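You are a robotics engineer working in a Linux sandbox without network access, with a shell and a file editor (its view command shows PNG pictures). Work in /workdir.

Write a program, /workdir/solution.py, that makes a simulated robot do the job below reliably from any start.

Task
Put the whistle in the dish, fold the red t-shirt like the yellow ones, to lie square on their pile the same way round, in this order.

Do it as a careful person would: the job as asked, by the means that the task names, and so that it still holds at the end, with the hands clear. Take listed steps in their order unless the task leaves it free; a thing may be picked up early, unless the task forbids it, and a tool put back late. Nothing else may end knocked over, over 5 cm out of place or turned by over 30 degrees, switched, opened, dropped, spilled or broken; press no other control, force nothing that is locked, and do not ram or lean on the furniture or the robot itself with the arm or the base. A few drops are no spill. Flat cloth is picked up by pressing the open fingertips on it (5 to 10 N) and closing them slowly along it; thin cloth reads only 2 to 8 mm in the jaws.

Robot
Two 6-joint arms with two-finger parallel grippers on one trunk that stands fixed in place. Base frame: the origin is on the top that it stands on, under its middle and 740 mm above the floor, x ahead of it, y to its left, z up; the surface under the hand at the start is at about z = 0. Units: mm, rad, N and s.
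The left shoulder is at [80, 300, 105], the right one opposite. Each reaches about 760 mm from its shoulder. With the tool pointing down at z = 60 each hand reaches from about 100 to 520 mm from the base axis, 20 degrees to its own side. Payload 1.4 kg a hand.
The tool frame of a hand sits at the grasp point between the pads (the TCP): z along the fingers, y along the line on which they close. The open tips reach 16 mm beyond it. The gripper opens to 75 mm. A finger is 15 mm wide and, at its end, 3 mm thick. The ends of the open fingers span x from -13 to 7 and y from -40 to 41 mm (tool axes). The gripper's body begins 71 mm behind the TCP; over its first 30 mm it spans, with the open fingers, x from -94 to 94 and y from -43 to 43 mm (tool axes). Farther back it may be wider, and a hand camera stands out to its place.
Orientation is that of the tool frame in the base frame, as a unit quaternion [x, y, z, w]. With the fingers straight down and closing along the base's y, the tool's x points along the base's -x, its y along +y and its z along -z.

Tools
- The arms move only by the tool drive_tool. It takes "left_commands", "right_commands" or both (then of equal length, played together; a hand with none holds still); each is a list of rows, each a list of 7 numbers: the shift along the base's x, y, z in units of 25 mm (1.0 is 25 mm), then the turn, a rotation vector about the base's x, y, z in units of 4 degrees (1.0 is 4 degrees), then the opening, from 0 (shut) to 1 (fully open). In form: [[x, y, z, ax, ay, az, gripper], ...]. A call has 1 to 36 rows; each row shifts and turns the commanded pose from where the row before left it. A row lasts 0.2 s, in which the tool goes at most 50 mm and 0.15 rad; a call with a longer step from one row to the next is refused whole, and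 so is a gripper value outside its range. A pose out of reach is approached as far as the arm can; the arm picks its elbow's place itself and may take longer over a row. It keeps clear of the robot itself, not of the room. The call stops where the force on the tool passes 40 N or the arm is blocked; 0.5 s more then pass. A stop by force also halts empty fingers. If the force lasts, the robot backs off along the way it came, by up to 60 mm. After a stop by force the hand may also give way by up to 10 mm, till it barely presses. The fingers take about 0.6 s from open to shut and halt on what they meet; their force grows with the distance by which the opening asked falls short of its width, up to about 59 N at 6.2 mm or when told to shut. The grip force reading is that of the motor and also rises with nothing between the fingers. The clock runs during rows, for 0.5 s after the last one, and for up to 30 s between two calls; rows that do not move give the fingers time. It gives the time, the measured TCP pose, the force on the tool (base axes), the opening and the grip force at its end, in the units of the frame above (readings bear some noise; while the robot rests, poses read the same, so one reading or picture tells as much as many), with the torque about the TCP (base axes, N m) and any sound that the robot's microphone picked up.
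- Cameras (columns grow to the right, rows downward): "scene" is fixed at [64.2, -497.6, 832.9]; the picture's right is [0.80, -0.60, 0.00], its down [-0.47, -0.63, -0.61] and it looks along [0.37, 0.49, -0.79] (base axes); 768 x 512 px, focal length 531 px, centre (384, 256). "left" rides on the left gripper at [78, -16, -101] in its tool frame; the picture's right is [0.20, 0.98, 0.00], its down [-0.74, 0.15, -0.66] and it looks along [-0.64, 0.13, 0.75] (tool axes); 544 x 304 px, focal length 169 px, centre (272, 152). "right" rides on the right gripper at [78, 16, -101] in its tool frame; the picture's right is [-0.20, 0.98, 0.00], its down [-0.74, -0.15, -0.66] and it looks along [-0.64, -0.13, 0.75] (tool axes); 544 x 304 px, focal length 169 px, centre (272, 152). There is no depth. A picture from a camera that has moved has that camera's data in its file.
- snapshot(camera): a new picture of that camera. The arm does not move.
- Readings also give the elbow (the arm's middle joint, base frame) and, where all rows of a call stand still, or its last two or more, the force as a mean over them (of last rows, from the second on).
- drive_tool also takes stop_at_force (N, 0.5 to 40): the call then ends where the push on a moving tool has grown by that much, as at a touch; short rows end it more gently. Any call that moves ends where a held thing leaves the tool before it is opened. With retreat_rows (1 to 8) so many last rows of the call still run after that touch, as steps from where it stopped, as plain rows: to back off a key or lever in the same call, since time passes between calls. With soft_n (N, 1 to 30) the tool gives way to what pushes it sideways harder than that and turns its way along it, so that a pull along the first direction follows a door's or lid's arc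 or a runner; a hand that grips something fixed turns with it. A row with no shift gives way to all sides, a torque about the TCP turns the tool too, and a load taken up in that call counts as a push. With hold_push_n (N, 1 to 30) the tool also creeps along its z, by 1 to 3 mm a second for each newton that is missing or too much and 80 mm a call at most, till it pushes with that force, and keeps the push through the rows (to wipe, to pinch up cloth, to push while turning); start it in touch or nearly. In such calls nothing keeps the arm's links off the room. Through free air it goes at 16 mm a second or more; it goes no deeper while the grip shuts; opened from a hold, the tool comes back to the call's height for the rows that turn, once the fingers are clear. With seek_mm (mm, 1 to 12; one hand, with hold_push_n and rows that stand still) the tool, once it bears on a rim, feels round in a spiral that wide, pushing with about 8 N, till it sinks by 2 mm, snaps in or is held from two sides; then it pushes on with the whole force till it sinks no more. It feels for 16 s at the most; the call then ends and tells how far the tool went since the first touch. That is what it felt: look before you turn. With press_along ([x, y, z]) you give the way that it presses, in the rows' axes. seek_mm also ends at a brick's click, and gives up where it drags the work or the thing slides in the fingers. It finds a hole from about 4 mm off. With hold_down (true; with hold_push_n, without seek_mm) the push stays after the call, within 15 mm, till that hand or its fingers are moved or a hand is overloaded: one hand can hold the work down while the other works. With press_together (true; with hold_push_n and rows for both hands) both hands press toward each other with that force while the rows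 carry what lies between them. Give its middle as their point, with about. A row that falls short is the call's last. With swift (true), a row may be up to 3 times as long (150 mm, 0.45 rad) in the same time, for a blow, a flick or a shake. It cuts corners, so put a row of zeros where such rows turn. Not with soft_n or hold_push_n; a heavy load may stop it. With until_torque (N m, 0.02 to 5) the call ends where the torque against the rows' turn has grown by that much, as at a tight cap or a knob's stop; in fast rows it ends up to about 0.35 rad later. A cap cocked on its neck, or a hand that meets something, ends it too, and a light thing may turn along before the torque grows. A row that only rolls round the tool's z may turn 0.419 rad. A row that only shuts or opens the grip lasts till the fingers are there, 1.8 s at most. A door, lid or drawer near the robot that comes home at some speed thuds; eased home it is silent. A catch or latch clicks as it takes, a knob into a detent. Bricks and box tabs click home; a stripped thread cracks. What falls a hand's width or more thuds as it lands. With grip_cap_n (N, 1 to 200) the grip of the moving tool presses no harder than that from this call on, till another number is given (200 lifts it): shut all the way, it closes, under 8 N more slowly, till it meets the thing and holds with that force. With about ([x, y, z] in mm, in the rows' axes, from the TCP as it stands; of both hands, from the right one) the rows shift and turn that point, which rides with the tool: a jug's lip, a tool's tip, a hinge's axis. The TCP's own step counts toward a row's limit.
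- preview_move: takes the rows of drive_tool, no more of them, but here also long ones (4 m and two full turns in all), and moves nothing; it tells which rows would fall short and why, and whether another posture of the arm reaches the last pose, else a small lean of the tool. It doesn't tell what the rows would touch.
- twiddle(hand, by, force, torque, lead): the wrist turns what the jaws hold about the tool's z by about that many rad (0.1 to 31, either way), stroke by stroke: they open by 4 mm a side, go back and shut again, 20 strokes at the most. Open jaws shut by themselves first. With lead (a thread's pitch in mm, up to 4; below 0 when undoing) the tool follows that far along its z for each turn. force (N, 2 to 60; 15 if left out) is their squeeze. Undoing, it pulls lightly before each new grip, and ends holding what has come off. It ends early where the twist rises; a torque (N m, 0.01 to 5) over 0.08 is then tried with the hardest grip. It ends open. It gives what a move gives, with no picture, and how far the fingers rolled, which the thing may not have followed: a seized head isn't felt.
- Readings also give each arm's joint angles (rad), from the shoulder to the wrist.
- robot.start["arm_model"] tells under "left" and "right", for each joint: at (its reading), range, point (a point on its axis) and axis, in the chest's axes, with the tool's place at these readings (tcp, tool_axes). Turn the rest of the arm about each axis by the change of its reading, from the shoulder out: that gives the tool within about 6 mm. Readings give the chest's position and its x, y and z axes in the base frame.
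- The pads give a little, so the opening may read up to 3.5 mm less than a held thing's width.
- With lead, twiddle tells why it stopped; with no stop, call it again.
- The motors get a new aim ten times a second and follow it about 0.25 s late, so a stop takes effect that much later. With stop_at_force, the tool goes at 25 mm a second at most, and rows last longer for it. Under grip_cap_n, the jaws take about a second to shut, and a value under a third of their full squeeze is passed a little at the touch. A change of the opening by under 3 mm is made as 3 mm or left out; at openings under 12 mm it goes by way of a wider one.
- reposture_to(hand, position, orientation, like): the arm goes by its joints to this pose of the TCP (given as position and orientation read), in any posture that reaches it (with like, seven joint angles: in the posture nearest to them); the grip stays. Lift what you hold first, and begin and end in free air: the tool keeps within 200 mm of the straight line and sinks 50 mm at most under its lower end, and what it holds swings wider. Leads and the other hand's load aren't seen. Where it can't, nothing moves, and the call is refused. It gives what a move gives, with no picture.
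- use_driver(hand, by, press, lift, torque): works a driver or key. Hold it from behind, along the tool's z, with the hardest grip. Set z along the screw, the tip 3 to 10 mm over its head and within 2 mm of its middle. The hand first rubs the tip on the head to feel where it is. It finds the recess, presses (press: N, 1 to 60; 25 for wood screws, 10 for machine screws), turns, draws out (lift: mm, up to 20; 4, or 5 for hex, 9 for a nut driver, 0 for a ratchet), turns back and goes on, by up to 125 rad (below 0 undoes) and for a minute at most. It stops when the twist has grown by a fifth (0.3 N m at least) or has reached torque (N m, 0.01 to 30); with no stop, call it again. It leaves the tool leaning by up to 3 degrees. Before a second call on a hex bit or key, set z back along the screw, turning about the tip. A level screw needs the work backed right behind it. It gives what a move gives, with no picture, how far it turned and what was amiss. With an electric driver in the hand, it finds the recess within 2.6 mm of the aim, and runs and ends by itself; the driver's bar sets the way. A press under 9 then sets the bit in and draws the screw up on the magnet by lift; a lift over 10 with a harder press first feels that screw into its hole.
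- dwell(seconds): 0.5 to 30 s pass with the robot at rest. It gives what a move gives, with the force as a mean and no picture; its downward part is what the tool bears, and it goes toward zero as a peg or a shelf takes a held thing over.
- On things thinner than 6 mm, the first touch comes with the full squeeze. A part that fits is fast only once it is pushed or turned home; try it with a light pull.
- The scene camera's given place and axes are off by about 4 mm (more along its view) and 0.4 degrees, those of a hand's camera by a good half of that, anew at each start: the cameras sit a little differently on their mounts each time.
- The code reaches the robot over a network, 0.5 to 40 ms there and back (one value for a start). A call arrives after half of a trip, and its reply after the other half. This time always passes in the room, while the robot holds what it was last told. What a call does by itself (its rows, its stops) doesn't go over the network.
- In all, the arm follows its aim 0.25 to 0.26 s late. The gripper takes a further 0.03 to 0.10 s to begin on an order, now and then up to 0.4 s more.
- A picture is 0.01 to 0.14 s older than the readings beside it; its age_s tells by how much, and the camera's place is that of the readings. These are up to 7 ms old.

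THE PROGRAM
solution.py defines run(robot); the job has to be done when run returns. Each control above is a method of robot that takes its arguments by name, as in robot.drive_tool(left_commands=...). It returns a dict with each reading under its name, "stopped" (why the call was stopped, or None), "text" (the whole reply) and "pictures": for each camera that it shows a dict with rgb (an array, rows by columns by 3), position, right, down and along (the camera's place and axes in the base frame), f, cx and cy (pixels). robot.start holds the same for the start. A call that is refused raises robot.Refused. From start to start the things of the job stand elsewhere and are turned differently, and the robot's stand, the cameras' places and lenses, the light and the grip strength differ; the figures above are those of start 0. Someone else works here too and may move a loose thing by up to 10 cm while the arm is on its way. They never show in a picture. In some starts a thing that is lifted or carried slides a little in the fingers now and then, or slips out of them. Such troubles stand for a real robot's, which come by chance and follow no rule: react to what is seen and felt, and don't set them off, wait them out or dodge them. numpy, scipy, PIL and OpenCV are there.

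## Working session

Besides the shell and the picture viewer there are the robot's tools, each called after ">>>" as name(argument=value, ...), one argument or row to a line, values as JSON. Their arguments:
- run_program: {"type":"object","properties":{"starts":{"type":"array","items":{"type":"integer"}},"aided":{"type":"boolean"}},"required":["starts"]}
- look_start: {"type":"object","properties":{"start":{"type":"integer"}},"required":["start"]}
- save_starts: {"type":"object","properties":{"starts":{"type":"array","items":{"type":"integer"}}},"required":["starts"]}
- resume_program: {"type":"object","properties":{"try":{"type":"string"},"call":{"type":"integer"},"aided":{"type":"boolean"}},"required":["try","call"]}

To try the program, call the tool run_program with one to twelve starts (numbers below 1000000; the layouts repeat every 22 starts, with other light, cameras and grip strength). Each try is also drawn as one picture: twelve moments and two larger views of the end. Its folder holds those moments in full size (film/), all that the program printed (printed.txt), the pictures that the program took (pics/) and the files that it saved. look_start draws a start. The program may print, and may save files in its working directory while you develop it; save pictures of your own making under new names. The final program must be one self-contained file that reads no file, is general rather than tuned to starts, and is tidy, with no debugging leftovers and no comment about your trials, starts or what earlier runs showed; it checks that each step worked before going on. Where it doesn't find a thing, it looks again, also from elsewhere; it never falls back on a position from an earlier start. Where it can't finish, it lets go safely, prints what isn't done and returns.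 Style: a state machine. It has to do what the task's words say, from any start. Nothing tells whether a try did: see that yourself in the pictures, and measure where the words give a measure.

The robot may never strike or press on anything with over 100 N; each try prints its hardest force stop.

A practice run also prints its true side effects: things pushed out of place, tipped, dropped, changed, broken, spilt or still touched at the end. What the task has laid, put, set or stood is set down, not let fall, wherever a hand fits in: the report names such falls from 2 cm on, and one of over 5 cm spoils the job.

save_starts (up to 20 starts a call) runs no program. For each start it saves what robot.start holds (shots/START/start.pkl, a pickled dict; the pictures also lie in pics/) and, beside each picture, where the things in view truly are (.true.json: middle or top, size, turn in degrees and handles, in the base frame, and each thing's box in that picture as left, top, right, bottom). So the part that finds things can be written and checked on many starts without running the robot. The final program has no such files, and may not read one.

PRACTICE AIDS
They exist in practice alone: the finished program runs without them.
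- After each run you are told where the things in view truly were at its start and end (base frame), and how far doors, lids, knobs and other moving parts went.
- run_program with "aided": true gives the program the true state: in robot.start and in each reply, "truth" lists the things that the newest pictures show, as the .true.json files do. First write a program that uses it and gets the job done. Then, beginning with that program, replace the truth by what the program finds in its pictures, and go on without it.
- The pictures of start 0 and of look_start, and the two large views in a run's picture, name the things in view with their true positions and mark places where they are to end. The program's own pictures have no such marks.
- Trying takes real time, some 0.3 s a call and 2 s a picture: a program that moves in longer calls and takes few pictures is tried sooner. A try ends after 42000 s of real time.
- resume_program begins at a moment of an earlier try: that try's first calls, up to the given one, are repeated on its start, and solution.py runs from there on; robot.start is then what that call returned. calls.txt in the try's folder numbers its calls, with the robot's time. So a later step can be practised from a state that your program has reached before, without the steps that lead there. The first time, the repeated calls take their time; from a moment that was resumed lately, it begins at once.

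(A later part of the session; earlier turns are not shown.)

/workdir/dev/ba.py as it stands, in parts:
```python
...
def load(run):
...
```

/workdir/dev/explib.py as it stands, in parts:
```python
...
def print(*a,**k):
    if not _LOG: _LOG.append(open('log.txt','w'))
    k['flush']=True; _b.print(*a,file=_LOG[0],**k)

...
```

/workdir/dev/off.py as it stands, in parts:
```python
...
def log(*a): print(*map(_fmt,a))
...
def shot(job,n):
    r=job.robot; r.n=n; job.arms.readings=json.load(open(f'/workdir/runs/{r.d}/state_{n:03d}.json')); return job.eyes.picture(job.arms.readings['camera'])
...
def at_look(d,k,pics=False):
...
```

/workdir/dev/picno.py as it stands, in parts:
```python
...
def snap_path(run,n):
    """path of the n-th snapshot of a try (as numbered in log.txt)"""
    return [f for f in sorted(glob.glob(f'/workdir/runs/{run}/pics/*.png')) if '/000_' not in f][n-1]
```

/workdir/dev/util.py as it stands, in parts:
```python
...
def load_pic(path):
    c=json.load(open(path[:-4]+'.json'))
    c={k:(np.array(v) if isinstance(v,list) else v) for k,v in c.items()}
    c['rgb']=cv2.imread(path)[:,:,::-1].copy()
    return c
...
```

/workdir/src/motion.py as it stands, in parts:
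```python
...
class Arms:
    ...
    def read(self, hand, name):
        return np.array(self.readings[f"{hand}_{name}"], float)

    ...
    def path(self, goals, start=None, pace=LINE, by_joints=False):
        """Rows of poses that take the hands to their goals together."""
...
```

```bash
cd /workdir && cat src/vision.py src/things.py src/shirt.py
```

```text
class Grid:
    """Square cells over a part of the table; the first index runs along x, the second along y."""

    def __init__(self, low, high, cell):
        self.low, self.cell = at_height(low, 0), cell
        steps = [np.arange(a, b, cell) for a, b in zip(low[:2], high[:2])]
        self.points = np.stack(np.meshgrid(*steps, [0.0], indexing="ij"), axis=-1)[:, :, 0]

    def sample(self, image, points, order=0):
        index = np.moveaxis((points - self.low)[..., :2], -1, 0) / self.cell
        return ndimage.map_coordinates(image.astype(np.float32), index, order=order, mode="nearest")

    def depth(self, mask):
        """Distance to the outline of the mask: above zero inside it, below zero outside."""
        inside, outside = (cv2.distanceTransform(np.uint8(m), cv2.DIST_L2, 5) for m in (mask, ~mask))
        return np.where(mask, inside - 0.5, 0.5 - outside) * self.cell

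    def disc(self, radius):
        size = 2 * int(radius / self.cell + 0.5) + 1
        return cv2.getStructuringElement(cv2.MORPH_ELLIPSE, (size, size))

    def opened(self, mask, radius):
        return cv2.morphologyEx(np.uint8(mask), cv2.MORPH_OPEN, self.disc(radius)) > 0

    def closed(self, mask, radius):
        return cv2.morphologyEx(np.uint8(mask), cv2.MORPH_CLOSE, self.disc(radius)) > 0

    def grown(self, mask, radius):
        return cv2.dilate(np.uint8(mask), self.disc(radius)) > 0

    def rectangle(self, mask):
        """The tightest rectangle round a mask, with the bearing of its long side."""
        centre, size, angle = cv2.minAreaRect(np.float32(self.points[mask][:, :2]))
        angle = np.radians(angle) + (np.pi / 2 if size[0] < size[1] else 0)
        return Block(at_height(centre, 0), wrap(angle, np.pi), (vec(max(size), min(size)) + self.cell) / 2, 0.0)

    def hull(self, mask):
        cells = np.int32(np.argwhere(mask)[:, ::-1])
        return cv2.fillConvexPoly(np.zeros(mask.shape, np.uint8), cv2.convexHull(cells), 1) > 0


TABLE = Grid((40, -800), (680, 500), 2.5)


def blobs(mask):
    """The connected parts of a mask, largest first."""
    labels, count = ndimage.label(mask)
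    sizes = np.bincount(labels.ravel())[1:]
    return [labels == k + 1 for k in np.argsort(-sizes)[:min(count, 8)]]


class Picture:
    """A camera picture, with the robot's own parts blanked out."""

    def __init__(self, data, balls, radii, gripper=None):
        self.rgb = np.float32(data["rgb"])
        self.position = np.array(data["position"], float)
        self.axes = np.array([data["right"], data["down"], data["along"]], float)
        self.focal, self.centre = data["f"], vec(data["cx"], data["cy"]) - 0.5
        self.neutral, self.trust = np.zeros(3), 1.0
        self.clear = np.full(self.rgb.shape[:2], 255, np.uint8)
        for pixel, depth, radius in zip(*self.project(balls), radii):
            if depth > radius + 20:
                stretch = np.hypot(1, norm(pixel - self.centre) / self.focal)
                cv2.circle(self.clear, np.int32(pixel).tolist(), int((radius + 8) * self.focal / depth * stretch), 0, -1)
        if gripper is not None:
            hull = cv2.convexHull(np.int32(self.project(gripper)[0]))
            cv2.fillConvexPoly(self.clear, hull, 0)
            cv2.polylines(self.clear, [hull], True, 0, 9)

    def project(self, points):
        local = (points - self.position) @ self.axes.T
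        return self.centre + self.focal * local[..., :2] / np.maximum(local[..., 2:], 1), local[..., 2]

    def flatten(self, grid, z):
        """Logarithms of the colours seen on the level z, against the table top's own, and how well
        each cell is seen (0: not at all)."""
        points = grid.points + z * UP
        pixels, depth = self.project(points)
        pixels = np.float32(np.clip(pixels, -9, 9999))
        colours = cv2.remap(self.rgb, pixels, None, cv2.INTER_LINEAR, borderMode=cv2.BORDER_REPLICATE)
        seen = (cv2.remap(self.clear, pixels, None, cv2.INTER_LINEAR) == 255) & (depth > 1)
        distance = norm(points - self.position)
        steepness = (self.position[2] - z) / distance
        quality = seen * (steepness > 0.35) * steepness ** 2 * self.focal / distance
        return np.log(colours + 8) - self.neutral, self.trust * quality

    def table_colour(self):
        """The commonest grey on the table, or None where too little of it shows."""
        colours, quality = self.flatten(TABLE, 0)
        colours = colours[(quality > 0) & (np.abs(TABLE.points[..., 0] - 305) < 195)]
        colours = colours[np.abs(np.diff(colours)).max(axis=1) < 0.25]
        return np.median(colours, axis=0) if len(colours) > 500 else None


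class View:
    """What pictures show on one level, sorted by colour; each cell comes from those that see it best."""

    def __init__(self, pictures, z, grid=TABLE):
        self.grid = grid
        colours, quality = (np.array(a) for a in zip(*(picture.flatten(grid, z) for picture in pictures)))
        weights = quality[..., None] ** 3
        colours = (colours * weights).sum(axis=0) / (weights.sum(axis=0) + 1e-12)
        self.quality = quality.max(axis=0)
        self.seen = self.quality > 0
        self.light = colours.mean(axis=-1)
        red_green, green_blue = colours[..., 0] - colours[..., 1], colours[..., 1] - colours[..., 2]
        grey = (np.abs(red_green) < 0.22) & (np.abs(green_blue) < 0.22)
        self.red = self.seen & (red_green - green_blue > 0.35) & (red_green > 0.45)
        self.yellow = self.seen & (green_blue - red_green > 0.25) & (green_blue > 0.45)
        self.warmth = self.seen * np.minimum(red_green + green_blue, 4 * np.minimum(red_green, green_blue + 0.05))
        self.whiteness = self.seen * (self.light - np.abs(red_green) / 2 - np.abs(green_blue))
        self.bare = self.seen & grey & (np.abs(self.light) < 0.4)

    def grain(self):
        """The fine pattern of the bare table top, and where that shows."""
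        bare = np.float32(~self.grid.grown(~self.bare, 8))
        fine, coarse = (cv2.GaussianBlur(np.float32(self.light) * bare, (0, 0), s)
                        / (cv2.GaussianBlur(bare, (0, 0), s) + 1e-6) for s in (1.2, 7))
        return np.clip(fine - coarse, -0.05, 0.05) * bare, bare


class Eyes:
    """Takes pictures, and finds where a hand camera truly is from the pattern of the table top."""

    POLE = np.outer(np.arange(30, 900, 25), UP)
    POLE_RADII = np.where(POLE[:, 2] < 130, 45, 18)
    ARM_RADII = np.maximum(Kinematics.RADII, 38)

    def __init__(self, arms):
        self.arms = arms
        self.neutral = {}
        self.grain, self.weight = np.zeros((2,) + TABLE.points.shape[:2], np.float32)
        self.errors = {h: [] for h in HANDS}

    def picture(self, camera):
        data = self.arms.robot.snapshot(camera=camera)["pictures"][camera]
        balls = [self.arms.kin[h].balls(self.arms.joints(h))[:12 if h == camera else None] for h in HANDS]
        radii = [self.ARM_RADII[:len(b)] for b in balls]
        picture = Picture(data, np.vstack(balls + [self.POLE]), np.concatenate(radii + [self.POLE_RADII]),
                          self.gripper_hull(camera) if camera in HANDS else None)
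        if self.neutral.get(camera) is None:
            self.neutral[camera] = picture.table_colour()
        if self.neutral[camera] is not None:
            picture.neutral = self.neutral[camera]
        if camera in HANDS:
            tcp = self.arms.pose(camera).position
            local = picture.axes @ (tcp - picture.position)
            if self.register(picture):
                self.errors[camera].append((tcp, picture.position + local @ picture.axes - tcp))
            else:
                picture.trust = 0.3
                picture.position = picture.position + self.error(camera, tcp)
        return picture

    def error(self, hand, point):
        """How far along the table a hand near this point truly is from where it is read."""
        if not self.errors[hand]:
            return np.zeros(3)
        places, errors = np.swapaxes(self.errors[hand], 0, 1)
        weights = 1 / (norm(places - point) ** 2 + 30 ** 2) ** 2
        return np.average(errors, axis=0, weights=weights) * vec(1, 1, 0)

    def gripper_hull(self, hand):
        pose, half = self.arms.pose(hand), self.arms.width(hand) / 2
        outline = ((5, half + 3, 12), (-14, half + 3, 16), (-2, half + 22, -62), (-80, half + 30, -55),
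                   (-10, 62, -75), (-10, 55, -105), (-80, 55, -130))
        return pose.position + np.array([(x, side * y, z) for side in (-1, 1) for x, y, z in outline]) @ pose.axes.T

    def learn(self, picture):
        """Add the table's pattern from a picture of known pose, where none is known yet."""
        pattern, bare = View([picture], 0).grain()
        new = (bare > 0) & (self.weight == 0) & (picture.trust == 1)
        self.grain[new], self.weight[new] = pattern[new], 1

    def matches(self, picture, reach):
        """Points of the table as the picture places them, and where their pattern truly lies."""
        pattern, bare = View([picture], 0).grain()
        padded, side, pairs = np.pad(self.grain, reach), 12, []
        for i in range(side, len(bare) - side, 7):
            for j in range(side, len(bare[0]) - side, 7):
                patch = np.s_[i - side:i + side, j - side:j + side]
                if bare[patch].mean() > 0.7 and self.weight[patch].mean() > 0.6:
                    window = padded[i - side:i + side + 2 * reach, j - side:j + side + 2 * reach]
                    _, score, _, at = cv2.minMaxLoc(cv2.matchTemplate(window, pattern[patch], cv2.TM_CCOEFF_NORMED))
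                    if score > 0.45:
                        pairs.append(TABLE.points[i, j] + np.outer((0, TABLE.cell), vec(at[1] - reach, at[0] - reach, 0)))
        return np.swapaxes(np.reshape(pairs, (-1, 2, 3)), 0, 1)

    def register(self, picture):
        """Correct the picture's pose; tells whether that worked."""
        position, axes, change = picture.position, picture.axes, np.zeros(6)

        def pose(change):
            return position + 9 * change[:3], axes @ turn(0.06 * change[3:]).T

        def misses(change):
            place, turned = pose(change)
            world = rays @ turned
            return (place - world * place[2] / world[:, 2:] - true)[:, :2]

        def residuals(change, spread):
            miss = misses(change)
            return np.append(miss / np.hypot(spread, norm(miss))[:, None], change / 2)

        for reach, spreads in ((24, (25, 10, 5)), (8, (5, 3)), (4, (3,))):
            seen, true = self.matches(picture, reach)
            if len(seen) < 12:
                break
            rays = (seen - picture.position) @ picture.axes.T
            for spread in spreads:
                change = optimize.least_squares(residuals, change, args=(spread,), max_nfev=30).x
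            picture.position, picture.axes = pose(change)
        else:
            if (norm(misses(change)) < 3).sum() > max(10, 0.6 * len(seen)) and np.abs(change).max() < 4:
                return True
        picture.position, picture.axes = position, axes
        return False


WHISTLE_HALF, DISH_HALF, PILE_HALF = vec(27, 11), vec(51, 36), vec(108, 88)
WHISTLE_TOP, DISH_TOP, PILE_TOP = 22.0, 18.0, 50.0
FOLDED_HALF = vec(114, 94)


def find_box(strength, seen, levels, half, limit):
    """The patch that stands out in strength and comes nearest to a rectangle of this size, or None."""
    best, area = None, 4 * half.prod() / TABLE.cell ** 2
    for level in levels:
        labels, _ = ndimage.label(strength > level, np.ones((3, 3)))
        sizes = np.bincount(labels.ravel())
        for label in np.flatnonzero((sizes > 0.3 * area) & (sizes < 2 * area)):
            patch = labels == label
            box, hull = TABLE.rectangle(patch), TABLE.hull(patch)
            around = TABLE.grown(hull, 12) & ~TABLE.grown(hull, 5)
            misfit = (np.abs(box.half - half).sum() + 30 * max(0.85 - hull.sum() * TABLE.cell ** 2 / (4 * box.half.prod()), 0)
                      + 25 * (strength[around] > level - 0.08).mean() + 25 * max(0.8 - seen[around].mean(), 0))
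            if misfit < limit:
                best, limit = box, misfit
    return best


def find_whistle(pictures, area):
    view = View(pictures, WHISTLE_TOP / 2)
    cloth = TABLE.grown(TABLE.opened(view.red | view.yellow, 20), 12)
    strength = np.where(area & view.seen & ~cloth, view.warmth, 9)
    box = find_box(strength, view.seen, np.arange(0.25, 1.3, 0.1), WHISTLE_HALF, 17)
    return box and box._replace(top=WHISTLE_TOP)


def find_dish(pictures, area):
    view = View(pictures, DISH_TOP - 2)
    cloth = TABLE.closed(TABLE.opened(view.red | view.yellow, 15), 60)
    box = find_box(view.whiteness * (area & ~cloth), view.seen, np.arange(0.08, 0.6, 0.05), DISH_HALF, 11)
    return box and box._replace(top=DISH_TOP)


def footprint(pictures, colour, levels, area):
    """The rectangle that a thick flat thing of this colour covers on all of the levels, or None."""
    parts = [blobs(TABLE.closed(TABLE.opened(getattr(View(pictures, z), colour) & area, 4), 15)) for z in levels]
    common = all(parts) and np.all([TABLE.hull(part[0]) for part in parts], axis=0)
    return TABLE.rectangle(common) if np.any(common) else None


def find_pile(pictures, area):
    """The yellow pile, with its yaw pointing from the collar to the fold, or None."""
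    box = footprint(pictures, "yellow", (PILE_TOP - 4, 14), area)
    if box is None or np.abs(box.half - PILE_HALF).max() > 14:
        return None
    view = View(pictures, PILE_TOP - 4)
    printed = box.local(TABLE.points[box.holds(TABLE.points, -20) & view.seen & ~view.yellow])[:, 0]
    return box._replace(yaw=wrap(box.yaw + np.pi * (printed.mean() < 0)), top=PILE_TOP) if len(printed) else None


def front_edge(pictures):
    """How far ahead the table top reaches."""
    bare = blobs(TABLE.opened(View(pictures, 0).bare, 8))
    return np.percentile(TABLE.points[bare[0]][:, 0], 99.5) + 12


class Cloth:
    """The red shirt as it lies on the table."""

    def __init__(self, view):
        parts = blobs(TABLE.closed(TABLE.opened(view.red, 3), 5))
        if not parts or parts[0].sum() * TABLE.cell ** 2 < 8000:
            raise Stuck("the red shirt is not in sight")
        near = TABLE.grown(parts[0], 30)
        red = np.any([part for part in parts if (part & near).any()], axis=0)
        white = (view.whiteness > 0.2) & TABLE.closed(red, 75)
        self.mask = ndimage.binary_fill_holes(TABLE.closed(red | white, 5))
        self.print = TABLE.opened(self.mask & ~red & (view.light > np.median(view.light[red]) + 0.45), 3)
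        self.points = TABLE.points[self.mask]
        self.centre = self.points.mean(axis=0)
        self.area = len(self.points) * TABLE.cell ** 2
        self.face_up = self.print.sum() * TABLE.cell ** 2 > 250
        self.depth = cv2.GaussianBlur(TABLE.depth(self.mask), (0, 0), 1.5)
        slope = -np.stack(np.gradient(self.depth), axis=-1)
        self.normals = slope / (norm(slope)[..., None] + 1e-6)
        rim = TABLE.grown(self.mask, 8) & ~self.mask
        self.hidden = (rim & ~view.seen).sum() / rim.sum()

    def extreme(self, outward, near=None, radius=50):
        """The cloth's farthest point in a direction, or the farthest one near a given point."""
        points = self.points
        if near is not None:
            distances = norm(points - near)
            points = points[distances < max(radius, distances.min() + 15)]
        reach = points @ outward
        return points[reach > reach.max() - 3].mean(axis=0)

    def nearest_edge(self, point):
        rim = TABLE.points[np.abs(self.depth) < TABLE.cell]
        return rim[norm(rim - point).argmin()]

    def inward(self, point):
        return unit(self.points[norm(self.points - point) < 60].mean(axis=0) - point)

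    def inside_corner(self, end, side, from_end, from_side):
        """The point so far inside the cloth from the edges that face these two directions."""
        reach, offset = self.points @ end, self.points @ side
        across = offset[np.abs(reach - reach.max() + 50) < 10].max() - from_side
        return across * side + (reach[np.abs(offset - across - 5) < 5].max() - from_end) * end

    def collar(self, box):
        """The point midway between the collar's tips, at the rear end of the folded shirt's rectangle."""
        tips = [self.extreme(-heading(box.yaw), box.centre + turn(box.yaw * UP) @ vec(-box.half[0], side, 0), 40)
                for side in (-56, 56)]
        middle = box.local(sum(tips) / 2)
        return box.centre + turn(box.yaw * UP) @ vec(middle[0], np.clip(middle[1], -10, 10), 0)

    def ends(self):
        """The two points that lie farthest apart, the left one first."""
        ways = heading(np.radians(np.arange(0, 180, 5)))
        way = ways[np.ptp(self.points @ ways.T, axis=0).argmax()]
        return self.extreme(way), self.extreme(-way)

    def box(self, yaw):
        """The rectangle that the cloth's straight edges follow, with its yaw nearest to the given one."""
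        yaw += wrap(TABLE.rectangle(TABLE.opened(self.mask, 25)).yaw - yaw, np.pi / 2)
        local = self.points @ turn(yaw * UP)
        sides = np.zeros((2, 3))
        for k in (0, 1):
            lanes = [local[np.abs(local[:, 1 - k] - at) < 4, k] for at in np.percentile(local[:, 1 - k], range(10, 91, 8))]
            sides[:, k] = np.median([(lane.min() - 0.5, lane.max() + 0.5) for lane in lanes if len(lane)], axis=0)
        return Block(turn(yaw * UP) @ sides.mean(axis=0), yaw, (sides[1] - sides[0])[:2] / 2, 0.0)

    def excess(self, box):
        """How far the cloth sticks out of a rectangle, along it and across it."""
        return np.abs(box.local(self.points)[:, :2]).max(axis=0) - box.half

    def cover(self, box):
        """The share of a rectangle that the cloth covers."""
        return self.mask[box.holds(TABLE.points)].mean()


def trace(corners, step):
    """Evenly spaced points round a counter-clockwise polygon, and the outward normals there."""
    points, normals = [], []
    for a, b in zip(corners, np.roll(corners, -1, axis=0)):
        count = max(round(norm(b - a) / step), 1)
        points += [a + (b - a) * (k + 0.5) / count for k in range(count)]
        normals += [np.cross(unit(b - a), UP)] * count
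    return np.array(points), np.array(normals)


class Shape:
    """The outline of the shirt when it has been laid out in a certain way (x ahead, y to the left).

    The edge nearer than x = loose is the one that the hands let go of, and may lie anyhow."""

    def __init__(self, name, corners, loose, give):
        self.name, self.loose, self.give = name, loose, give
        self.corners = np.array(corners, float) @ np.eye(2, 3)
        outline, normals = trace(self.corners, 12)
        firm = outline[:, 0] > loose
        self.outline, self.normals = outline[firm], normals[firm]
        self.middle = outline.mean(axis=0)
        self.knots = self.middle + np.array([(x, y, 0) for x in range(-180, 181, 120) for y in range(-240, 241, 120)])

    def basis(self, points):
        """The ways in which the shape can be bent, stretched and shifted."""
        bumps = np.exp(-(norm(points[..., None, :] - self.knots) / 130) ** 2)
        return np.concatenate([self.give * bumps, 0.006 * self.give * (points - self.middle)[..., :2],
                               30 + 0 * points[..., :1]], axis=-1)


SLANT = ((0, 0), (185, 150), (200, 120), (285, 130), (275, 275), (245, 350), (180, 425), (110, 455), (0, 490))
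BY_SLEEVES = Shape("by sleeves", ((-15, -235), (15, -240), (75, -205), (85, -158), (335, -150), (335, 150), (85, 158),
                                  (75, 205), (15, 240), (-15, 235)), 0, 8)
HEM_RIGHT = Shape("hem right", SLANT, 5, 14)
HEM_LEFT = Shape("hem left", [(x, -y) for x, y in SLANT[::-1]], 5, 14)
SIDEWAYS = Shape("sideways", ((-115, -395), (-56, -427), (0, -412), (56, -427), (128, -388), (248, -310), (198, -232),
                              (155, -245), (150, 0), (-115, 0)), -70, 8)
SHAPES = (BY_SLEEVES, HEM_RIGHT, HEM_LEFT, SIDEWAYS)


class Fit:
    """A shape, placed and bent so as to follow the cloth's outline."""

    def __init__(self, cloth, shape):
        self.cloth, self.shape = cloth, shape
        _, self.middle, angle = max((self.placing(a) for a in np.radians(np.arange(-30, 31, 5))), key=lambda p: p[0])
        self.rotation = turn(angle * UP)
        basis = shape.basis(shape.outline)
        self.bend = np.zeros((basis.shape[1], 2))
        for spread in (30, 30, 22, 22, 16, 16, 12, 12):
            depth, normals, agree = self.compare()
            weights = agree / (1 + (depth / np.where(depth > 0, 2 * spread, spread)) ** 2) ** 2 / 8 ** 2
            rows = (basis[:, :, None] * normals[:, None, :]).reshape(len(basis), -1)
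            wanted = depth + rows @ self.bend.ravel()
            self.bend = np.linalg.solve((rows.T * weights) @ rows + np.eye(rows.shape[1]),
                                        (rows.T * weights) @ wanted).reshape(-1, 2)
        depth, _, agree = self.compare()
        self.matched = agree * np.exp(-(depth / 9) ** 2)
        region = self.region(self.place(trace(shape.corners, 10)[0]))
        near = ((TABLE.points - self.middle) @ self.rotation + shape.middle)[..., 0] < shape.loose + 20
        self.odd = ((region != cloth.mask) * np.where(near, 0.3, 1)).sum() / region.sum()
        self.score = self.matched.mean() - 2 * self.odd - 0.005 * (self.bend ** 2).sum()

    def placing(self, angle):
        """Where the stiff shape fits best at this angle: how well, the place of its middle, the angle."""
        cloth, shape, cell, half = self.cloth, self.shape, 4 * TABLE.cell, 32
        edge = np.exp(-(cloth.depth / 22) ** 2)[..., None] * cloth.normals
        image = cv2.blur(np.float32(np.dstack([edge, cloth.mask])), (4, 4))[::4, ::4]
        rotation = turn(angle * UP)

        def cells(points):
            return np.int32(((points - shape.middle) @ rotation.T)[:, :2] / cell + half + 0.5)

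        layers = np.zeros((3, 2 * half + 1, 2 * half + 1), np.float32)
        layers[(slice(2), *cells(shape.outline).T)] = (shape.normals @ rotation.T)[:, :2].T
        cv2.fillPoly(layers[2], [cells(shape.corners)[:, ::-1]], 0.2)
        image = np.pad(image, ((half, half), (half, half), (0, 0)))
        _, score, _, at = cv2.minMaxLoc(cv2.matchTemplate(image, np.dstack(layers), cv2.TM_CCORR))
        return score, TABLE.low + cell * vec(at[1], at[0], 0), angle

    def place(self, points):
        """Where points of the shape lie on the table."""
        return (self.middle + (points - self.shape.middle) @ self.rotation.T
                + self.shape.basis(points) @ self.bend @ np.eye(2, 3))

    def region(self, points):
        cells = np.int32((points - TABLE.low)[:, 1::-1] / TABLE.cell + 0.5)
        return cv2.fillPoly(np.zeros(self.cloth.mask.shape, np.uint8), [cells], 1) > 0

    def compare(self):
        """For the shape's outline: how deep in the cloth, the cloth's normal, and how well they agree."""
        points = self.place(self.shape.outline)
        normals = np.stack([TABLE.sample(self.cloth.normals[..., k], points, 1) for k in (0, 1)], axis=-1)
        cosine = (normals * (self.shape.normals @ self.rotation.T)[:, :2]).sum(axis=-1)
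        return TABLE.sample(self.cloth.depth, points, 1), normals, np.clip((cosine - 0.6) / 0.25, 0, 1)
```

```bash
cd /workdir && cat /tmp/t5.py; grep -n "STATE stack" -A70 runs/048_start153/log.txt | cut -c1-220 | grep -v "^[0-9]*-      " | head -90
```

```text
import re,glob,collections
out=collections.defaultdict(list)
for f in sorted(glob.glob('/workdir/runs/04[3-9]*/log.txt')):
    seq={'l':[],'r':[]}; st=''
    for l in open(f):
        if l.startswith('STATE'): st=l.split()[1]
        for h,z,w,g in re.findall(r'\| ([lr]) \[[^\]]*, (-?\d+)\] F\[[^\]]*\] w([\d.]+) g(\d+)',l):
            if float(w)<12: seq[h].append(f'{w}/{g}')
            elif seq[h]: out[st].append(f[14:26]+h+' '+' '.join(seq[h][:6])); seq[h]=[]
for st in ('lay','fold_second_side','fold_in_half','stack'):
    print(st); print(*out[st][-14 if st!='stack' else -12:],sep='\n')
78:STATE stack
79-[42] w298 t285.4 | l [433, 333, 394] F[-1, -1, -1] w23.2 g0 | r [361, -198, 328] F[2, -1, 2] w22.4 g0 
80-[43] snap 28 scene {own_corners:[[196,-112,15],[294,-115,11],[203,-20,15],[271,16,6]] neck:[246,-120,2] lies_open:0.28 top_z:35}
81-[44] snap 29 left 
82-[45] snap 30 right 
83-[46] w308 t290.6 | l [226, 341, 132] F[1, 0, 0] w23.2 g0 | r [224, 205, 122] F[0, 0, 0] w22.4 g0 
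84-[47] snap 31 left 
85-  rehearse left 0.30 [-1.58,-0.57,0]
86-[48] snap 32 right 
87-  rehearse right 0.30 [-5.83,5.42,-0]
88-[49] w312 t293.5 | l [318, -93, 76] F[1, 0, 0] w62.0 g0 | r [171, -120, 92] F[0, 0, 1] w62.4 g0 
89-[50] snap 33 left 
90-  aim left [-2,1,0] wrong 0 3039
91-[51] snap 34 right 
92-  aim right [-1,4,0] wrong 0 2246
93-[52] w321 t295.6 | l [326, -111, 35] F[0, 0, 0] w62.0 g0 | r [172, -115, 29] F[1, 0, 1] w62.4 g0 
94-[53] w381 t299.0 | l [306, -105, 26] F[2, -1, 5] w6.0 g28 | r [180, -88, 21] F[0, -3, 6] w6.8 g6 
95-stack [[294,-89,0],[178,-82,0]] 188 <296,278 0d 220x188> [222,288,70] 0.74 0.17
113-PEEK 35
114-[54] snap 35 scene {own_corners:[[208,-93,15],[292,-123,5],[211,-20,17],[280,10,6]] neck:[244,-120,2] lies_open:0.25 top_z:36}
115-[55] snap 36 left 
116-[56] snap 37 right 
117-[57] w416 t300.9 | l [295, -78, 59] F[1, -2, -1] w5.2 g51 | r [178, -88, 77] F[0, 1, 0] w6.8 g6 
118-[58] w523 t306.8 | l [448, 340, 235] F[-1, -1, -1] w4.8 g51 | r [449, 200, 221] F[-1, 1, 0] w4.8 g51 
119-[59] w535 t307.7 | l [453, 344, 227] F[-1, -1, -1] w4.8 g51 | r [452, 203, 203] F[-2, -2, -1] w4.8 g51 
120-[60] w547 t308.7 | l [454, 344, 225] F[0, 0, 1] w4.8 g51 | r [458, 204, 219] F[-4, -4, -2] w4.8 g51 
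121-PEEK 38
122-[61] snap 38 scene {own_corners:[[456,240,238],[478,326,202],[451,273,126],[471,325,100]] neck:[473,286,221] lies_open:0.10 top_z:242}
123-[62] snap 39 left 
124-[63] snap 40 right 
125-[64] w604 t311.9 | l [227, 340, 93] F[0, -2, 1] w5.2 g51 | r [222, 209, 94] F[0, 1, -1] w4.4 g51 
126-[65] w621 t312.8 | l [220, 338, 87] F[2, -2, 2] w5.2 g51 | r [222, 205, 81] F[1, 3, 1] w4.4 g51 
127-PEEK 41
128-[66] snap 41 scene {own_corners:[[210,246,86],[221,316,58],[298,280,55],[328,329,71]] neck:[215,288,75] lies_open:0.23 top_z:102}
129-[67] snap 42 left 
130-[68] snap 43 right 
131-[69] w661 t315.2 | l [183, 360, 147] F[-1, 0, -1] w22.0 g0 | r [195, 174, 128] F[1, 0, -1] w22.4 g0 
132-STATE check_pile
133-[70] w670 t318.0 | l [433, 331, 387] F[-2, -2, -4] w22.0 g0 | r [355, -202, 323] F[1, 0, 1] w22.4 g0 
134-[71] snap 44 scene {own_corners:[[187,246,65],[198,324,72],[297,279,55],[327,329,71]] neck:[206,285,62] lies_open:0.27 top_z:86}
135-[72] snap 45 left 
136-[73] snap 46 right 
137-[74] w677 t322.3 | l [383, 358, 417] F[1, 1, 2] w22.0 g0 | r [368, -352, 400] F[0, 0, -1] w22.4 g0 
138-[75] snap 47 scene {own_corners:[[187,246,65],[198,324,72],[297,279,55],[327,329,71]] neck:[206,285,62] lies_open:0.27 top_z:86}
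139-[76] snap 48 left 
140-[77] snap 49 right 
141-ON PILE <275,308 6d 201x198> <296,278 0d 220x188> [[-45,46],[17.14,24],[-3.93,-15.77],[-24,-37]] [9.44,3.58] 0.96 True
142-LOOK 3 call 77 [stack] hem right -0.07 area 38862 print 5862 hidden 0.00 trust [1,1,1,1,1,1]
143-[78] w686 t327.1 | l [385, 199, 468] F[-1, -1, -3] w22.0 g0 | r [256, -557, 378] F[1, 1, 0] w22.4 g0 
```

```bash
cd /workdir && python3 /tmp/t5.py; tail -n 25 runs/048_start153/calls.txt | cut -c1-200
```

```text
lay
043_start152l 3.2/16 3.2/15 3.2/15 3.2/15 3.2/15
043_start152r 2.8/10 2.4/10 2.4/10 2.4/10 2.4/10
043_start152l 2.8/9 2.8/9 2.8/8 2.8/8
043_start152r 3.2/54 3.2/54 2.8/54 2.4/53
043_start153l 3.6/14 3.6/14 3.6/14 3.6/13 3.6/14 3.6/13
043_start153r 3.6/51 3.6/51 3.6/51 3.6/52 3.6/52 3.6/51
043_start153l 2.8/10 2.8/10 2.8/11 2.8/11 2.8/10 2.8/10
043_start153r 3.6/17 3.6/17 3.2/16 3.2/16 3.2/17 3.2/16
043_start153l 2.4/51 2.4/51 2.0/51 2.0/51 2.0/50 2.0/51
043_start153r 2.8/9 2.4/9 2.4/9 2.4/8 2.8/8 2.4/9
043_start153l 3.2/14 3.2/14 3.2/14 3.2/14 3.2/14
043_start153r 2.8/11 2.4/11 2.4/11 2.4/11 2.4/10
043_start153l 2.4/15 2.4/15 2.4/16 2.4/16
043_start153r 4.4/8 4.0/5 4.0/6 2.8/51
fold_second_side
043_start138l 3.2/10 3.1/10 3.2/10 3.2/11
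043_start138r 2.9/11 2.9/10 2.9/10 2.9/10
043_start141l 2.4/10 2.4/10 2.2/9 2.2/10 2.2/10
043_start141r 2.0/6 1.6/53 1.6/53 1.6/53 1.6/53
043_start142l 2.8/6 2.8/6 2.8/6 2.8/6
043_start142r 1.0/59 1.0/59 1.0/60 1.0/59
043_start144l 2.9/10 2.7/10 2.5/9 2.5/8
043_start144r 2.5/18 2.5/17 2.5/18 2.5/17
043_start146l 3.0/12 3.0/13 3.0/11 3.0/12 3.0/12
043_start146r 1.9/8 1.9/8 1.9/8 1.9/8 1.9/8
043_start152l 2.0/54 2.0/54 2.0/54 2.0/54
043_start152r 2.0/54 2.0/54 2.0/54 2.0/54
043_start153l 2.8/6 2.8/6 2.8/5
043_start153r 3.2/9 3.2/9 3.2/9
fold_in_half
043_start153l 3.2/51 3.2/51 3.2/51 2.8/51 2.8/51
043_start153r 2.8/51 2.8/51 2.8/51 2.8/52 2.8/51
044_start153l 2.4/51 2.4/51 2.0/52 2.0/51 2.0/51
044_start153r 4.0/9 3.6/8 3.6/8 3.6/8 3.6/8
045_start153l 3.6/14 3.6/13 3.2/12 3.2/10 3.2/11 3.2/11
045_start153r 4.0/9 3.6/6 3.6/6 3.6/6 3.6/7 3.6/7
046_start153l 3.2/9 3.2/9 3.2/9 3.2/8 3.2/8 3.2/8
046_start153r 4.0/10 3.6/7 3.6/7 3.6/7 3.6/7 3.6/6
047_start153l 2.0/51 2.0/51 2.0/52 2.0/51 2.0/51
047_start153r 3.2/6 3.2/5 3.2/6 3.2/5 3.2/6
048_start153l 3.2/9 3.2/10 3.2/9 3.2/9 3.2/9
048_start153r 4.8/5 2.4/51 2.4/52 2.4/51 2.4/50
049_start153l 3.2/12 3.2/12 2.8/11 2.8/10 2.8/11
049_start153r 4.8/6 2.4/51 2.4/51 2.4/50 2.4/51
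stack
044_start153l 3.2/51 3.2/51 3.2/51 2.8/51 2.8/52 2.8/51
044_start153r 3.2/51 3.2/51 2.8/50 2.8/51 2.8/51 2.8/51
045_start153l 4.4/49 4.0/48 4.0/48 4.0/47 4.0/48 4.0/48
045_start153r 4.0/49 4.0/47 3.6/46 3.6/46 3.6/46 3.6/46
046_start153l 2.8/51 2.8/51 2.8/51 2.8/51 2.8/51 2.4/51
046_start153r 6.4/19 4.8/51 4.8/51 4.8/51 4.8/51 4.4/51
047_start153l 2.0/51 1.6/51 1.6/51 1.6/51 1.6/51 1.6/51
047_start153r 2.0/51 2.0/51 1.6/50 1.6/51 1.6/51 1.6/51
048_start153l 6.0/28 5.2/51 4.8/51 4.8/51 4.8/51 5.2/51
048_start153r 6.8/6 6.8/6 4.8/51 4.8/51 4.8/51 4.4/51
049_start153l 6.8/7 4.0/51 3.6/51 3.6/52 3.6/51 3.6/51
049_start153r 6.4/6 3.6/51 3.2/51 3.2/51 3.2/51 3.2/51
204 299.5 s snapshot
205 299.6 s snapshot
206 299.6 s snapshot
207 300.9 s drive_tool
208 306.8 s drive_tool
209 307.7 s drive_tool
210 308.7 s drive_tool
211 308.7 s snapshot
212 308.7 s snapshot
213 308.7 s snapshot
214 311.9 s drive_tool
215 312.8 s drive_tool
216 312.8 s snapshot
217 312.8 s snapshot
218 312.9 s snapshot
219 315.2 s drive_tool
220 318.0 s drive_tool
221 318.1 s snapshot
222 318.1 s snapshot
223 318.6 s snapshot
224 322.3 s drive_tool
225 322.4 s snapshot
226 322.4 s snapshot
227 322.9 s snapshot
228 327.1 s drive_tool
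```

```bash
cd /workdir && cat dev/off.py; cat dev/see.sh; cat dev/m3.sh; sed -n 1,80p dev/mock.py
```

```text
"""offline Job at a saved look: job,pictures = at_look('042_start121',1)"""
exec(open('/workdir/dev/lib.py').read()); exec(open('/workdir/dev/draw.py').read())
import re,types
exec(open('/workdir/src/job.py').read()); exec(open('/workdir/dev/trace.py').read())
def log(*a): print(*map(_fmt,a))
from picno import snap_path
class Fake:
    class Refused(Exception): pass
    def __init__(s,d): s.d=d; s.start=json.load(open(f'/workdir/runs/{d}/state_001.json'))|{'arm_model':ARM_MODEL}
    def snapshot(s,camera): return {'pictures':{camera:load_pic(snap_path(s.d,s.n))}}
def shot(job,n):
    r=job.robot; r.n=n; job.arms.readings=json.load(open(f'/workdir/runs/{r.d}/state_{n:03d}.json')); return job.eyes.picture(job.arms.readings['camera'])
def saved_view(L):
    P=types.SimpleNamespace(flatten=lambda g,z:(np.float32(L['colours']),np.float32(L['quality']))); return View([P],6)
def at_look(d,k,pics=False):
    L=pickle.load(open(f'/workdir/runs/{d}/look_{k:02d}.pkl','rb')); job=Job(Fake(d)); job.L=L
    job.pile,job.dish,job.front,job.history=Block(*L['pile']),Block(*L['dish']),L['front'],L['history']; job.keep_off()
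    job.eyes.errors=L['errors']; job.eyes.grain=np.float32(L['grain']); job.eyes.weight=np.float32(L['weight'])
    job.cloth=Cloth(saved_view(L)); job.fit=max((Fit(job.cloth,s) for s in SHAPES),key=lambda f:f.score); pictures=[]
    if pics:
        T=open(f'/workdir/runs/{d}/log.txt').read(); T=T[:T.index(f'LOOK {k} ')]; ns=[int(n) for n in re.findall(r'snap (\d+)',T[T.rindex('STATE'):])]
        for n in (1,3,4): shot(job,n)
        pictures=[shot(job,n) for n in ns]
    job.true={t['name']:t for t in reversed(L['truth'] or [])}
    return job,pictures
#!/bin/bash
# see.sh [from-state] [first-look regex]: log and story of the newest try
cd /workdir; d=${D:-$(ls runs | tail -1)}; echo $d
sed -n "/STATE ${1:-stack}/,\$p" runs/$d/log.txt | grep -v '^      l\|snap.*left\|snap.*right\|rehearse\|PEEK\|w2[23]\.. g0 | r' | awk '!/snap/ || substr($0,index($0,"{"))!=p {print} /snap/{p=substr($0,index($0,"{"))}' | cut -c1-175; python3 dev/story.py $d $2
#!/bin/bash
cd /workdir; for p in ${PILES:-292,282 285,215 255,109}; do echo PILE $p; PILE=$p STEP=${STEP:-10} PYTHONDONTWRITEBYTECODE=1 python3 dev/mock.py; grep "TROUBLE\|^turn" /tmp/mock/log.txt;  grep -A17 "^stack" /tmp/mock/log.txt | sed -n "${L:-1,3p;6p;12p;18p}"; done
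"""Kinematics-only stand-in for the robot with a flat picture world, to catch errors before a slow run."""
import pickle, json, sys, numpy as np, importlib.util, os, cv2, glob, time
from scipy.spatial.transform import Rotation
sys.path[:0]=['/workdir/src','/workdir/dev']
from base import Kinematics, vec, gap
from armmodel import ARM_MODEL
from util import load_pic
KIN={h:Kinematics(h,ARM_MODEL[h]) for h in ('left','right')}
CAM={'left':(vec(78,-16,-100.3),vec(.203,.979,0),vec(-.643,.133,.754)),'right':(vec(77.7,14.8,-100.5),vec(-.203,.979,0),vec(-.643,-.133,.754))}
def H(c,z): 
    K=np.array([[c['f'],0,c['cx']-.5],[0,c['f'],c['cy']-.5],[0,0,1]]); R=np.array([c['right'],c['down'],c['along']])
    return K@R@np.array([[1,0,0],[0,1,0],[0,0,z]]-np.outer(c['position'],[0,0,1]))
rng=np.random.default_rng(0); g=cv2.GaussianBlur(rng.normal(0,1,(700,400)),(0,0),2.5); TEX=np.uint8(np.dstack([125+g/g.std()*5]*3)); FRONT=float(os.environ.get('FRONT',570))
TEX[:,int((FRONT+100)/2):]=(170,120,80); TM=np.array([[2,0,-100],[0,2,-850],[0,0,1.]])
RED,WHITE,YEL=(170,55,45),(215,205,195),(190,150,40)
def rect(x,y,a,b,yaw=0): 
    c,s=np.cos(yaw),np.sin(yaw); return np.array([(a,b),(-a,b),(-a,-b),(a,-b)])/2@np.array([[c,s],[-s,c]])+(x,y)
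def render(c,things,size):
    im=cv2.warpPerspective(TEX,H(c,0)@TM,size,borderValue=(150,100,70))
    for poly,z,col in things:
        uv=H(c,z)@np.c_[poly,np.ones(len(poly))].T
        if uv[2].min()>5: cv2.fillPoly(im,[np.int32((uv[:2]/uv[2]).T*16)],col,cv2.LINE_AA,4)
        else:
            m=np.zeros((700,400),np.uint8); cv2.fillPoly(m,[np.int32((poly-(-100,-850))/2)],255); m=cv2.warpPerspective(m,H(c,z)@TM,size); im[m>127]=col
    return im
PX,PY=eval(os.environ.get('PILE','285,209'))
class Refused(Exception): pass
class Mock:
    Refused=Refused
    def __init__(s,m):
        s.start=pickle.load(open(f'/workdir/shots/4/start.pkl','rb')); s.start['truth']=None; s.start['time']=10.*int(os.environ.get('STEP',0))
        s.r={k:v for k,v in s.start.items()}; s.pre={}; s.k=int(os.environ.get('STEP',0)); s.held=False; s.cam=load_pic('/workdir/shots/0/pics/000_scene.png')
        y=min(PY-88-45,60)-30; yf=min(y,-25)
        S=lambda sh,x,y:(sh.corners[:,:2]+(x,y),5,RED); pr=lambda x,y,z=5:(rect(x,y,70,70),z,WHITE)
        heap=[(rect(390,-380,170,170,.5),5,RED)]
        s.seq=[heap,heap,[(rect(330,y-400,120,330,.1),5,RED)],[(np.array([(330,y),(270,y-200),(330,y-470),(390,y-200)])-(0,110),5,RED)],[S(m.HEM_RIGHT,130,y-470)],[S(m.BY_SLEEVES,130,y-225),pr(220,y-225)],
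               [S(m.HEM_LEFT,130,y+15)],[S(m.SIDEWAYS,245,y+20)],[S(m.SIDEWAYS,245,y+20),pr(245,y-250)],[(np.maximum(m.SIDEWAYS.corners[:,:2],(-92,-999))+(245,yf+24),5,RED)],
               [(rect(240,yf+24-215,178,425,-.06),5,RED)],[(rect(240,min(PY-88-38,90)-108,188,228,-.06),5,RED)],[(rect(PX,PY,222,185),58,RED),pr(PX+40,PY,58)]]
    def drive_tool(s,left_commands=None,right_commands=None,swift=False,**kw):
        r=dict(s.r); QS={h:[KIN[h].from_readings(r[h+'_joint angles'])] for h in KIN}; s.n=getattr(s,'n',0)+1
        if left_commands and right_commands: assert len(left_commands)==len(right_commands)
        for h,rows in (('left',left_commands),('right',right_commands)):
            if not rows: continue
            assert 1<=len(rows)<=36
            p=np.array(r[h+'_position'],float); R=Rotation.from_quat(r[h+'_orientation'])
            p[2]-=s.pre.pop(h,0)
            if kw.get('hold_push_n'): s.pre[h]=12 if kw['hold_push_n']>4 else 6
            for row in rows:
                d=np.array(row[:3])*25; rv=np.radians(np.array(row[3:6])*4); f=3 if swift else 1
                assert np.linalg.norm(d)<=50*f and np.linalg.norm(rv)<=.15*f and 0<=row[6]<=1,(d,rv)
                p=p+d; R=Rotation.from_rotvec(rv)*R
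                q,mg=KIN[h].inverse(p,R.as_matrix())
                QS[h].append(q)
                if mg<0 and (q[2]<.45 or np.delete(np.minimum(q-KIN[h].low,KIN[h].high-q),2).min()<0): print('MOCK unreachable',h,p.round(),q.round(2))
            q=q.copy(); q[[0,4,5]]*=KIN[h].sign; q[4]+=np.pi/2; r[h+'_joint angles']=list(np.insert(q,2,0))
            r[h+'_position']=list(map(float,p.round(1))); r[h+'_orientation']=list(map(float,R.as_quat())); r[h+'_gripper_width']=max(17 if s.k==0 else 4,75*row[6]); r[h+'_grip_force']=15 if row[6]==0 else 0
        BL={h:KIN[h].balls(np.array(QS[h])) for h in KIN}; RR=Kinematics.RADII; G=gap(BL['left'],RR,BL['right'],RR)
        C=min((np.linalg.norm(np.maximum(np.abs(b[:,3:-2]-(PX,PY,0))-(114,94,50),0),axis=-1)-RR[3:-2]).min() for b in BL.values())
        S=min(gap(b[:,13:],RR[13:],b[:,:6],RR[:6]).min() for b in BL.values())
        if G.min()<22 or C<10 or S<12: print(f'MOCK step {s.k} call {s.n}: arms {G.min():.0f} (row {G.argmin()}/{len(G)-1}) pile {C:.0f} self {S:.0f}')
        held=r['left_grip_force']+r['right_grip_force']>5
        if s.held and not held: s.k=min(s.k+1,len(s.seq)-1)
        s.held=held
        r['time']=round(r['time']+.5+.2*len(rows or left_commands),1); r['pictures']={}
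        r['stopped']=None; r['text']=''; s.r=r
        return s.r
    def snapshot(s,camera):
        s.n=getattr(s,'n',0)+1
        things=[(rect(PX,PY,270,220),8,(200,150,100))]+[(rect(PX,PY,216,178),z,YEL) for z in (14,30,46)]+[(rect(PX+50,PY,60,90),46,WHITE),(rect(506,265,100,70),16,(210,210,210)),
                (rect(506,265,51,19) if s.k else rect(488,130,51,19,1),11,(230,110,40))]+s.seq[12 if s.k==11 and s.held and s.r['left_position'][1]>PY else s.k]
        if camera=='scene': c=dict(s.cam); c['rgb']=render(c,things,(768,512))
        else:
            p=np.array(s.r[camera+'_position']); R=Rotation.from_quat(s.r[camera+'_orientation']).as_matrix(); o,r,a=CAM[camera]
            c=dict(position=p+R@o,right=R@r,down=R@np.cross(a,r),along=R@a,f=169,cx=272,cy=152); c['rgb']=render(c,things,(544,304))
        return {'stopped':None,'pictures':{camera:c}}
    def dwell(s,seconds): return s.r
    def preview_move(s,**k): return {'text':'ok'}
if __name__=='__main__':
    spec=importlib.util.spec_from_file_location('sol','/workdir/solution.py'); m=importlib.util.module_from_spec(spec); spec.loader.exec_module(m)
    os.makedirs('/tmp/mock',exist_ok=True); os.chdir('/tmp/mock')
```

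```bash
cd /workdir && cat > /tmp/t6.py <<'E'
import sys; sys.path.insert(0,'/workdir/dev')
exec(open('/workdir/dev/off.py').read())
import glob
for d in ['048_start153','049_start153','043_start134','043_start135','043_start152','043_start138','043_start144','043_start146']:
    T=open(f'/workdir/runs/{d}/log.txt').read()
    k=len(glob.glob(f'/workdir/runs/{d}/look_*.pkl')); job,_=at_look(d,k)
    for n in (1,3,4): shot(job,n)
    ns=[int(n) for n in re.findall(r'snap (\d+) \w+ \n  aim',T)][-6:]
    out=[]
    for n in ns:
        p=shot(job,n); raw=load_pic(snap_path(d,n)); A=np.array([raw['right'],raw['down'],raw['along']])
        rv=np.degrees(Rotation.from_matrix(p.axes.T@A).as_rotvec()); h=job.arms.readings['camera']
        out.append(f"{h[0]}{np.round(rv,1).tolist()}{'' if p.trust==1 else '?'}")
    print(d,*out)
E
python3 /tmp/t6.py
cat > /tmp/t7.py <<'E'
import json,numpy as np,sys
from scipy.spatial.transform import Rotation as R
for d,ns in (('048_start153',(33,35)),('049_start153',(33,35)),('046_start153',(33,35))):
    for n in ns:
        s=json.load(open(f'/workdir/runs/{d}/state_{n:03d}.json'))
        print(d,n,*[f"{h[0]} {np.round(s[h+'_position']).tolist()} y{R.from_quat(s[h+'_orientation']).as_matrix()[:,1].round(2)} z{R.from_quat(s[h+'_orientation']).as_matrix()[:,2].round(2)} w{s[h+'_gripper_width']}" for h in ('left','right')])
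E
python3 /tmp/t7.py; grep -A2 "^stack" runs/04[689]_start153/log.txt | cut -c1-200
```

```text
048_start153 l[1.0, 0.0, -0.9] r[1.1, -1.0, 1.6] l[0.8, 0.2, -1.2] r[0.6, -1.4, 1.9]
049_start153 l[1.2, 0.3, -0.9] r[1.0, -1.0, 1.6] l[1.0, 0.3, -0.8] r[-0.0, -0.0, 0.0]?
043_start134 l[1.5, -0.2, 2.0] r[-0.5, 2.7, -0.8] l[1.8, -0.2, 1.7] r[-4.8, -1.5, -1.0] l[1.9, 0.4, 2.4] r[-4.7, -1.1, -0.8]
043_start135 l[-1.6, -2.7, -0.0] r[-2.4, -1.8, 0.7] l[-0.2, -2.8, -0.4] r[-0.0, -0.0, 0.0]? r[1.4, -2.9, 1.4] r[-0.8, -3.0, 1.0]
043_start152 l[0.3, 1.6, 2.0] r[-0.0, -0.1, -3.2] l[1.1, 2.2, 2.1] r[-1.1, 0.2, -1.7] l[0.7, 1.5, 2.6] r[-1.0, 1.7, -0.3]
043_start138 r[-0.6, -1.4, 1.5] l[-0.1, -0.3, -0.8] r[-0.9, -1.2, 1.2] l[-0.0, -0.1, 0.2] r[-1.0, -1.6, 1.5] r[-0.6, -1.9, 1.6]
043_start144 l[-2.0, -2.1, 0.9] r[2.8, 1.6, 1.5] l[-2.0, -1.3, 1.1] r[-5.3, -0.4, 1.7] l[-1.2, -2.2, 1.9] r[-3.5, 2.2, 2.7]
043_start146 l[1.0, 0.2, -0.5] r[0.6, 1.6, -1.5] l[0.9, 0.6, -0.3] r[-3.7, -0.1, -2.3] l[0.9, 0.7, 0.1] r[-2.5, 0.1, -1.4]
048_start153 33 l [318.0, -93.0, 76.0] y[-0.85  0.52  0.06] z[-0.24 -0.29 -0.93] w62.0 r [171.0, -120.0, 92.0] y[0.25 0.93 0.27] z[ 0.2   0.22 -0.95] w62.4
048_start153 35 l [306.0, -105.0, 26.0] y[-0.85  0.51  0.1 ] z[-0.25 -0.24 -0.94] w6.0 r [180.0, -88.0, 21.0] y[0.26 0.93 0.28] z[ 0.21  0.23 -0.95] w6.8
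049_start153 33 l [321.0, -90.0, 81.0] y[-0.89  0.4   0.21] z[-0.37 -0.4  -0.84] w61.6 r [172.0, -115.0, 101.0] y[0.27 0.93 0.27] z[ 0.09  0.25 -0.96] w62.4
049_start153 35 l [294.0, -99.0, 27.0] y[-0.9   0.37  0.23] z[-0.37 -0.35 -0.86] w6.8 r [175.0, -93.0, 21.0] y[0.27 0.92 0.27] z[ 0.07  0.26 -0.96] w6.4
046_start153 33 l [331.0, -106.0, 79.0] y[-0.83  0.56  0.07] z[-0.26 -0.27 -0.93] w64.4 r [168.0, -127.0, 92.0] y[0.16 0.95 0.28] z[ 0.05  0.28 -0.96] w64.0
046_start153 35 l [306.0, -95.0, 26.0] y[-0.84  0.53  0.11] z[-0.27 -0.23 -0.94] w2.8 r [173.0, -81.0, 21.0] y[0.17 0.94 0.28] z[ 0.04  0.28 -0.96] w6.4
runs/046_start153/log.txt:stack [[298,-87,0],[170,-77,0]] 194 <296,277 0d 220x187> [218,287,66] 0.83 0.01
runs/046_start153/log.txt-      l [323,-106,9] z[-0.30,-0.20,-1] y[-0.80,0.50,0.10] r [168,-109,13] z[0,0.30,-1] y[0.20,0.90,0.30]
runs/046_start153/log.txt-      l [302,-85,56] z[-0.20,-0.30,-0.90] y[-0.70,0.70,-0] r [173,-77,56] z[0.30,0.50,-0.80] y[0.10,0.90,0.50]
--
runs/048_start153/log.txt:stack [[294,-89,0],[178,-82,0]] 188 <296,278 0d 220x188> [222,288,70] 0.74 0.17
runs/048_start153/log.txt-      l [319,-107,8] z[-0.20,-0.20,-1] y[-0.90,0.50,0.10] r [175,-113,13] z[0.20,0.20,-1] y[0.30,0.90,0.30]
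runs/048_start153/log.txt-      l [297,-87,55] z[-0.10,-0.20,-1] y[-0.70,0.70,-0] r [181,-82,55] z[0.30,0.50,-0.80] y[0.50,0.70,0.60]
--
runs/049_start153/log.txt:stack [[290,-90,0],[174,-80,0]] 184 <296,278 0d 220x188> [229,282,70] 0.75 0.07
runs/049_start153/log.txt-      l [317,-103,13] z[-0.40,-0.30,-0.90] y[-0.90,0.40,0.30] r [172,-115,13] z[0.10,0.30,-1] y[0.30,0.90,0.30]
runs/049_start153/log.txt-      l [292,-85,54] z[-0.20,-0.30,-0.90] y[-0.80,0.60,0] r [178,-84,55] z[0.30,0.30,-0.90] y[0.20,0.90,0.40]
```

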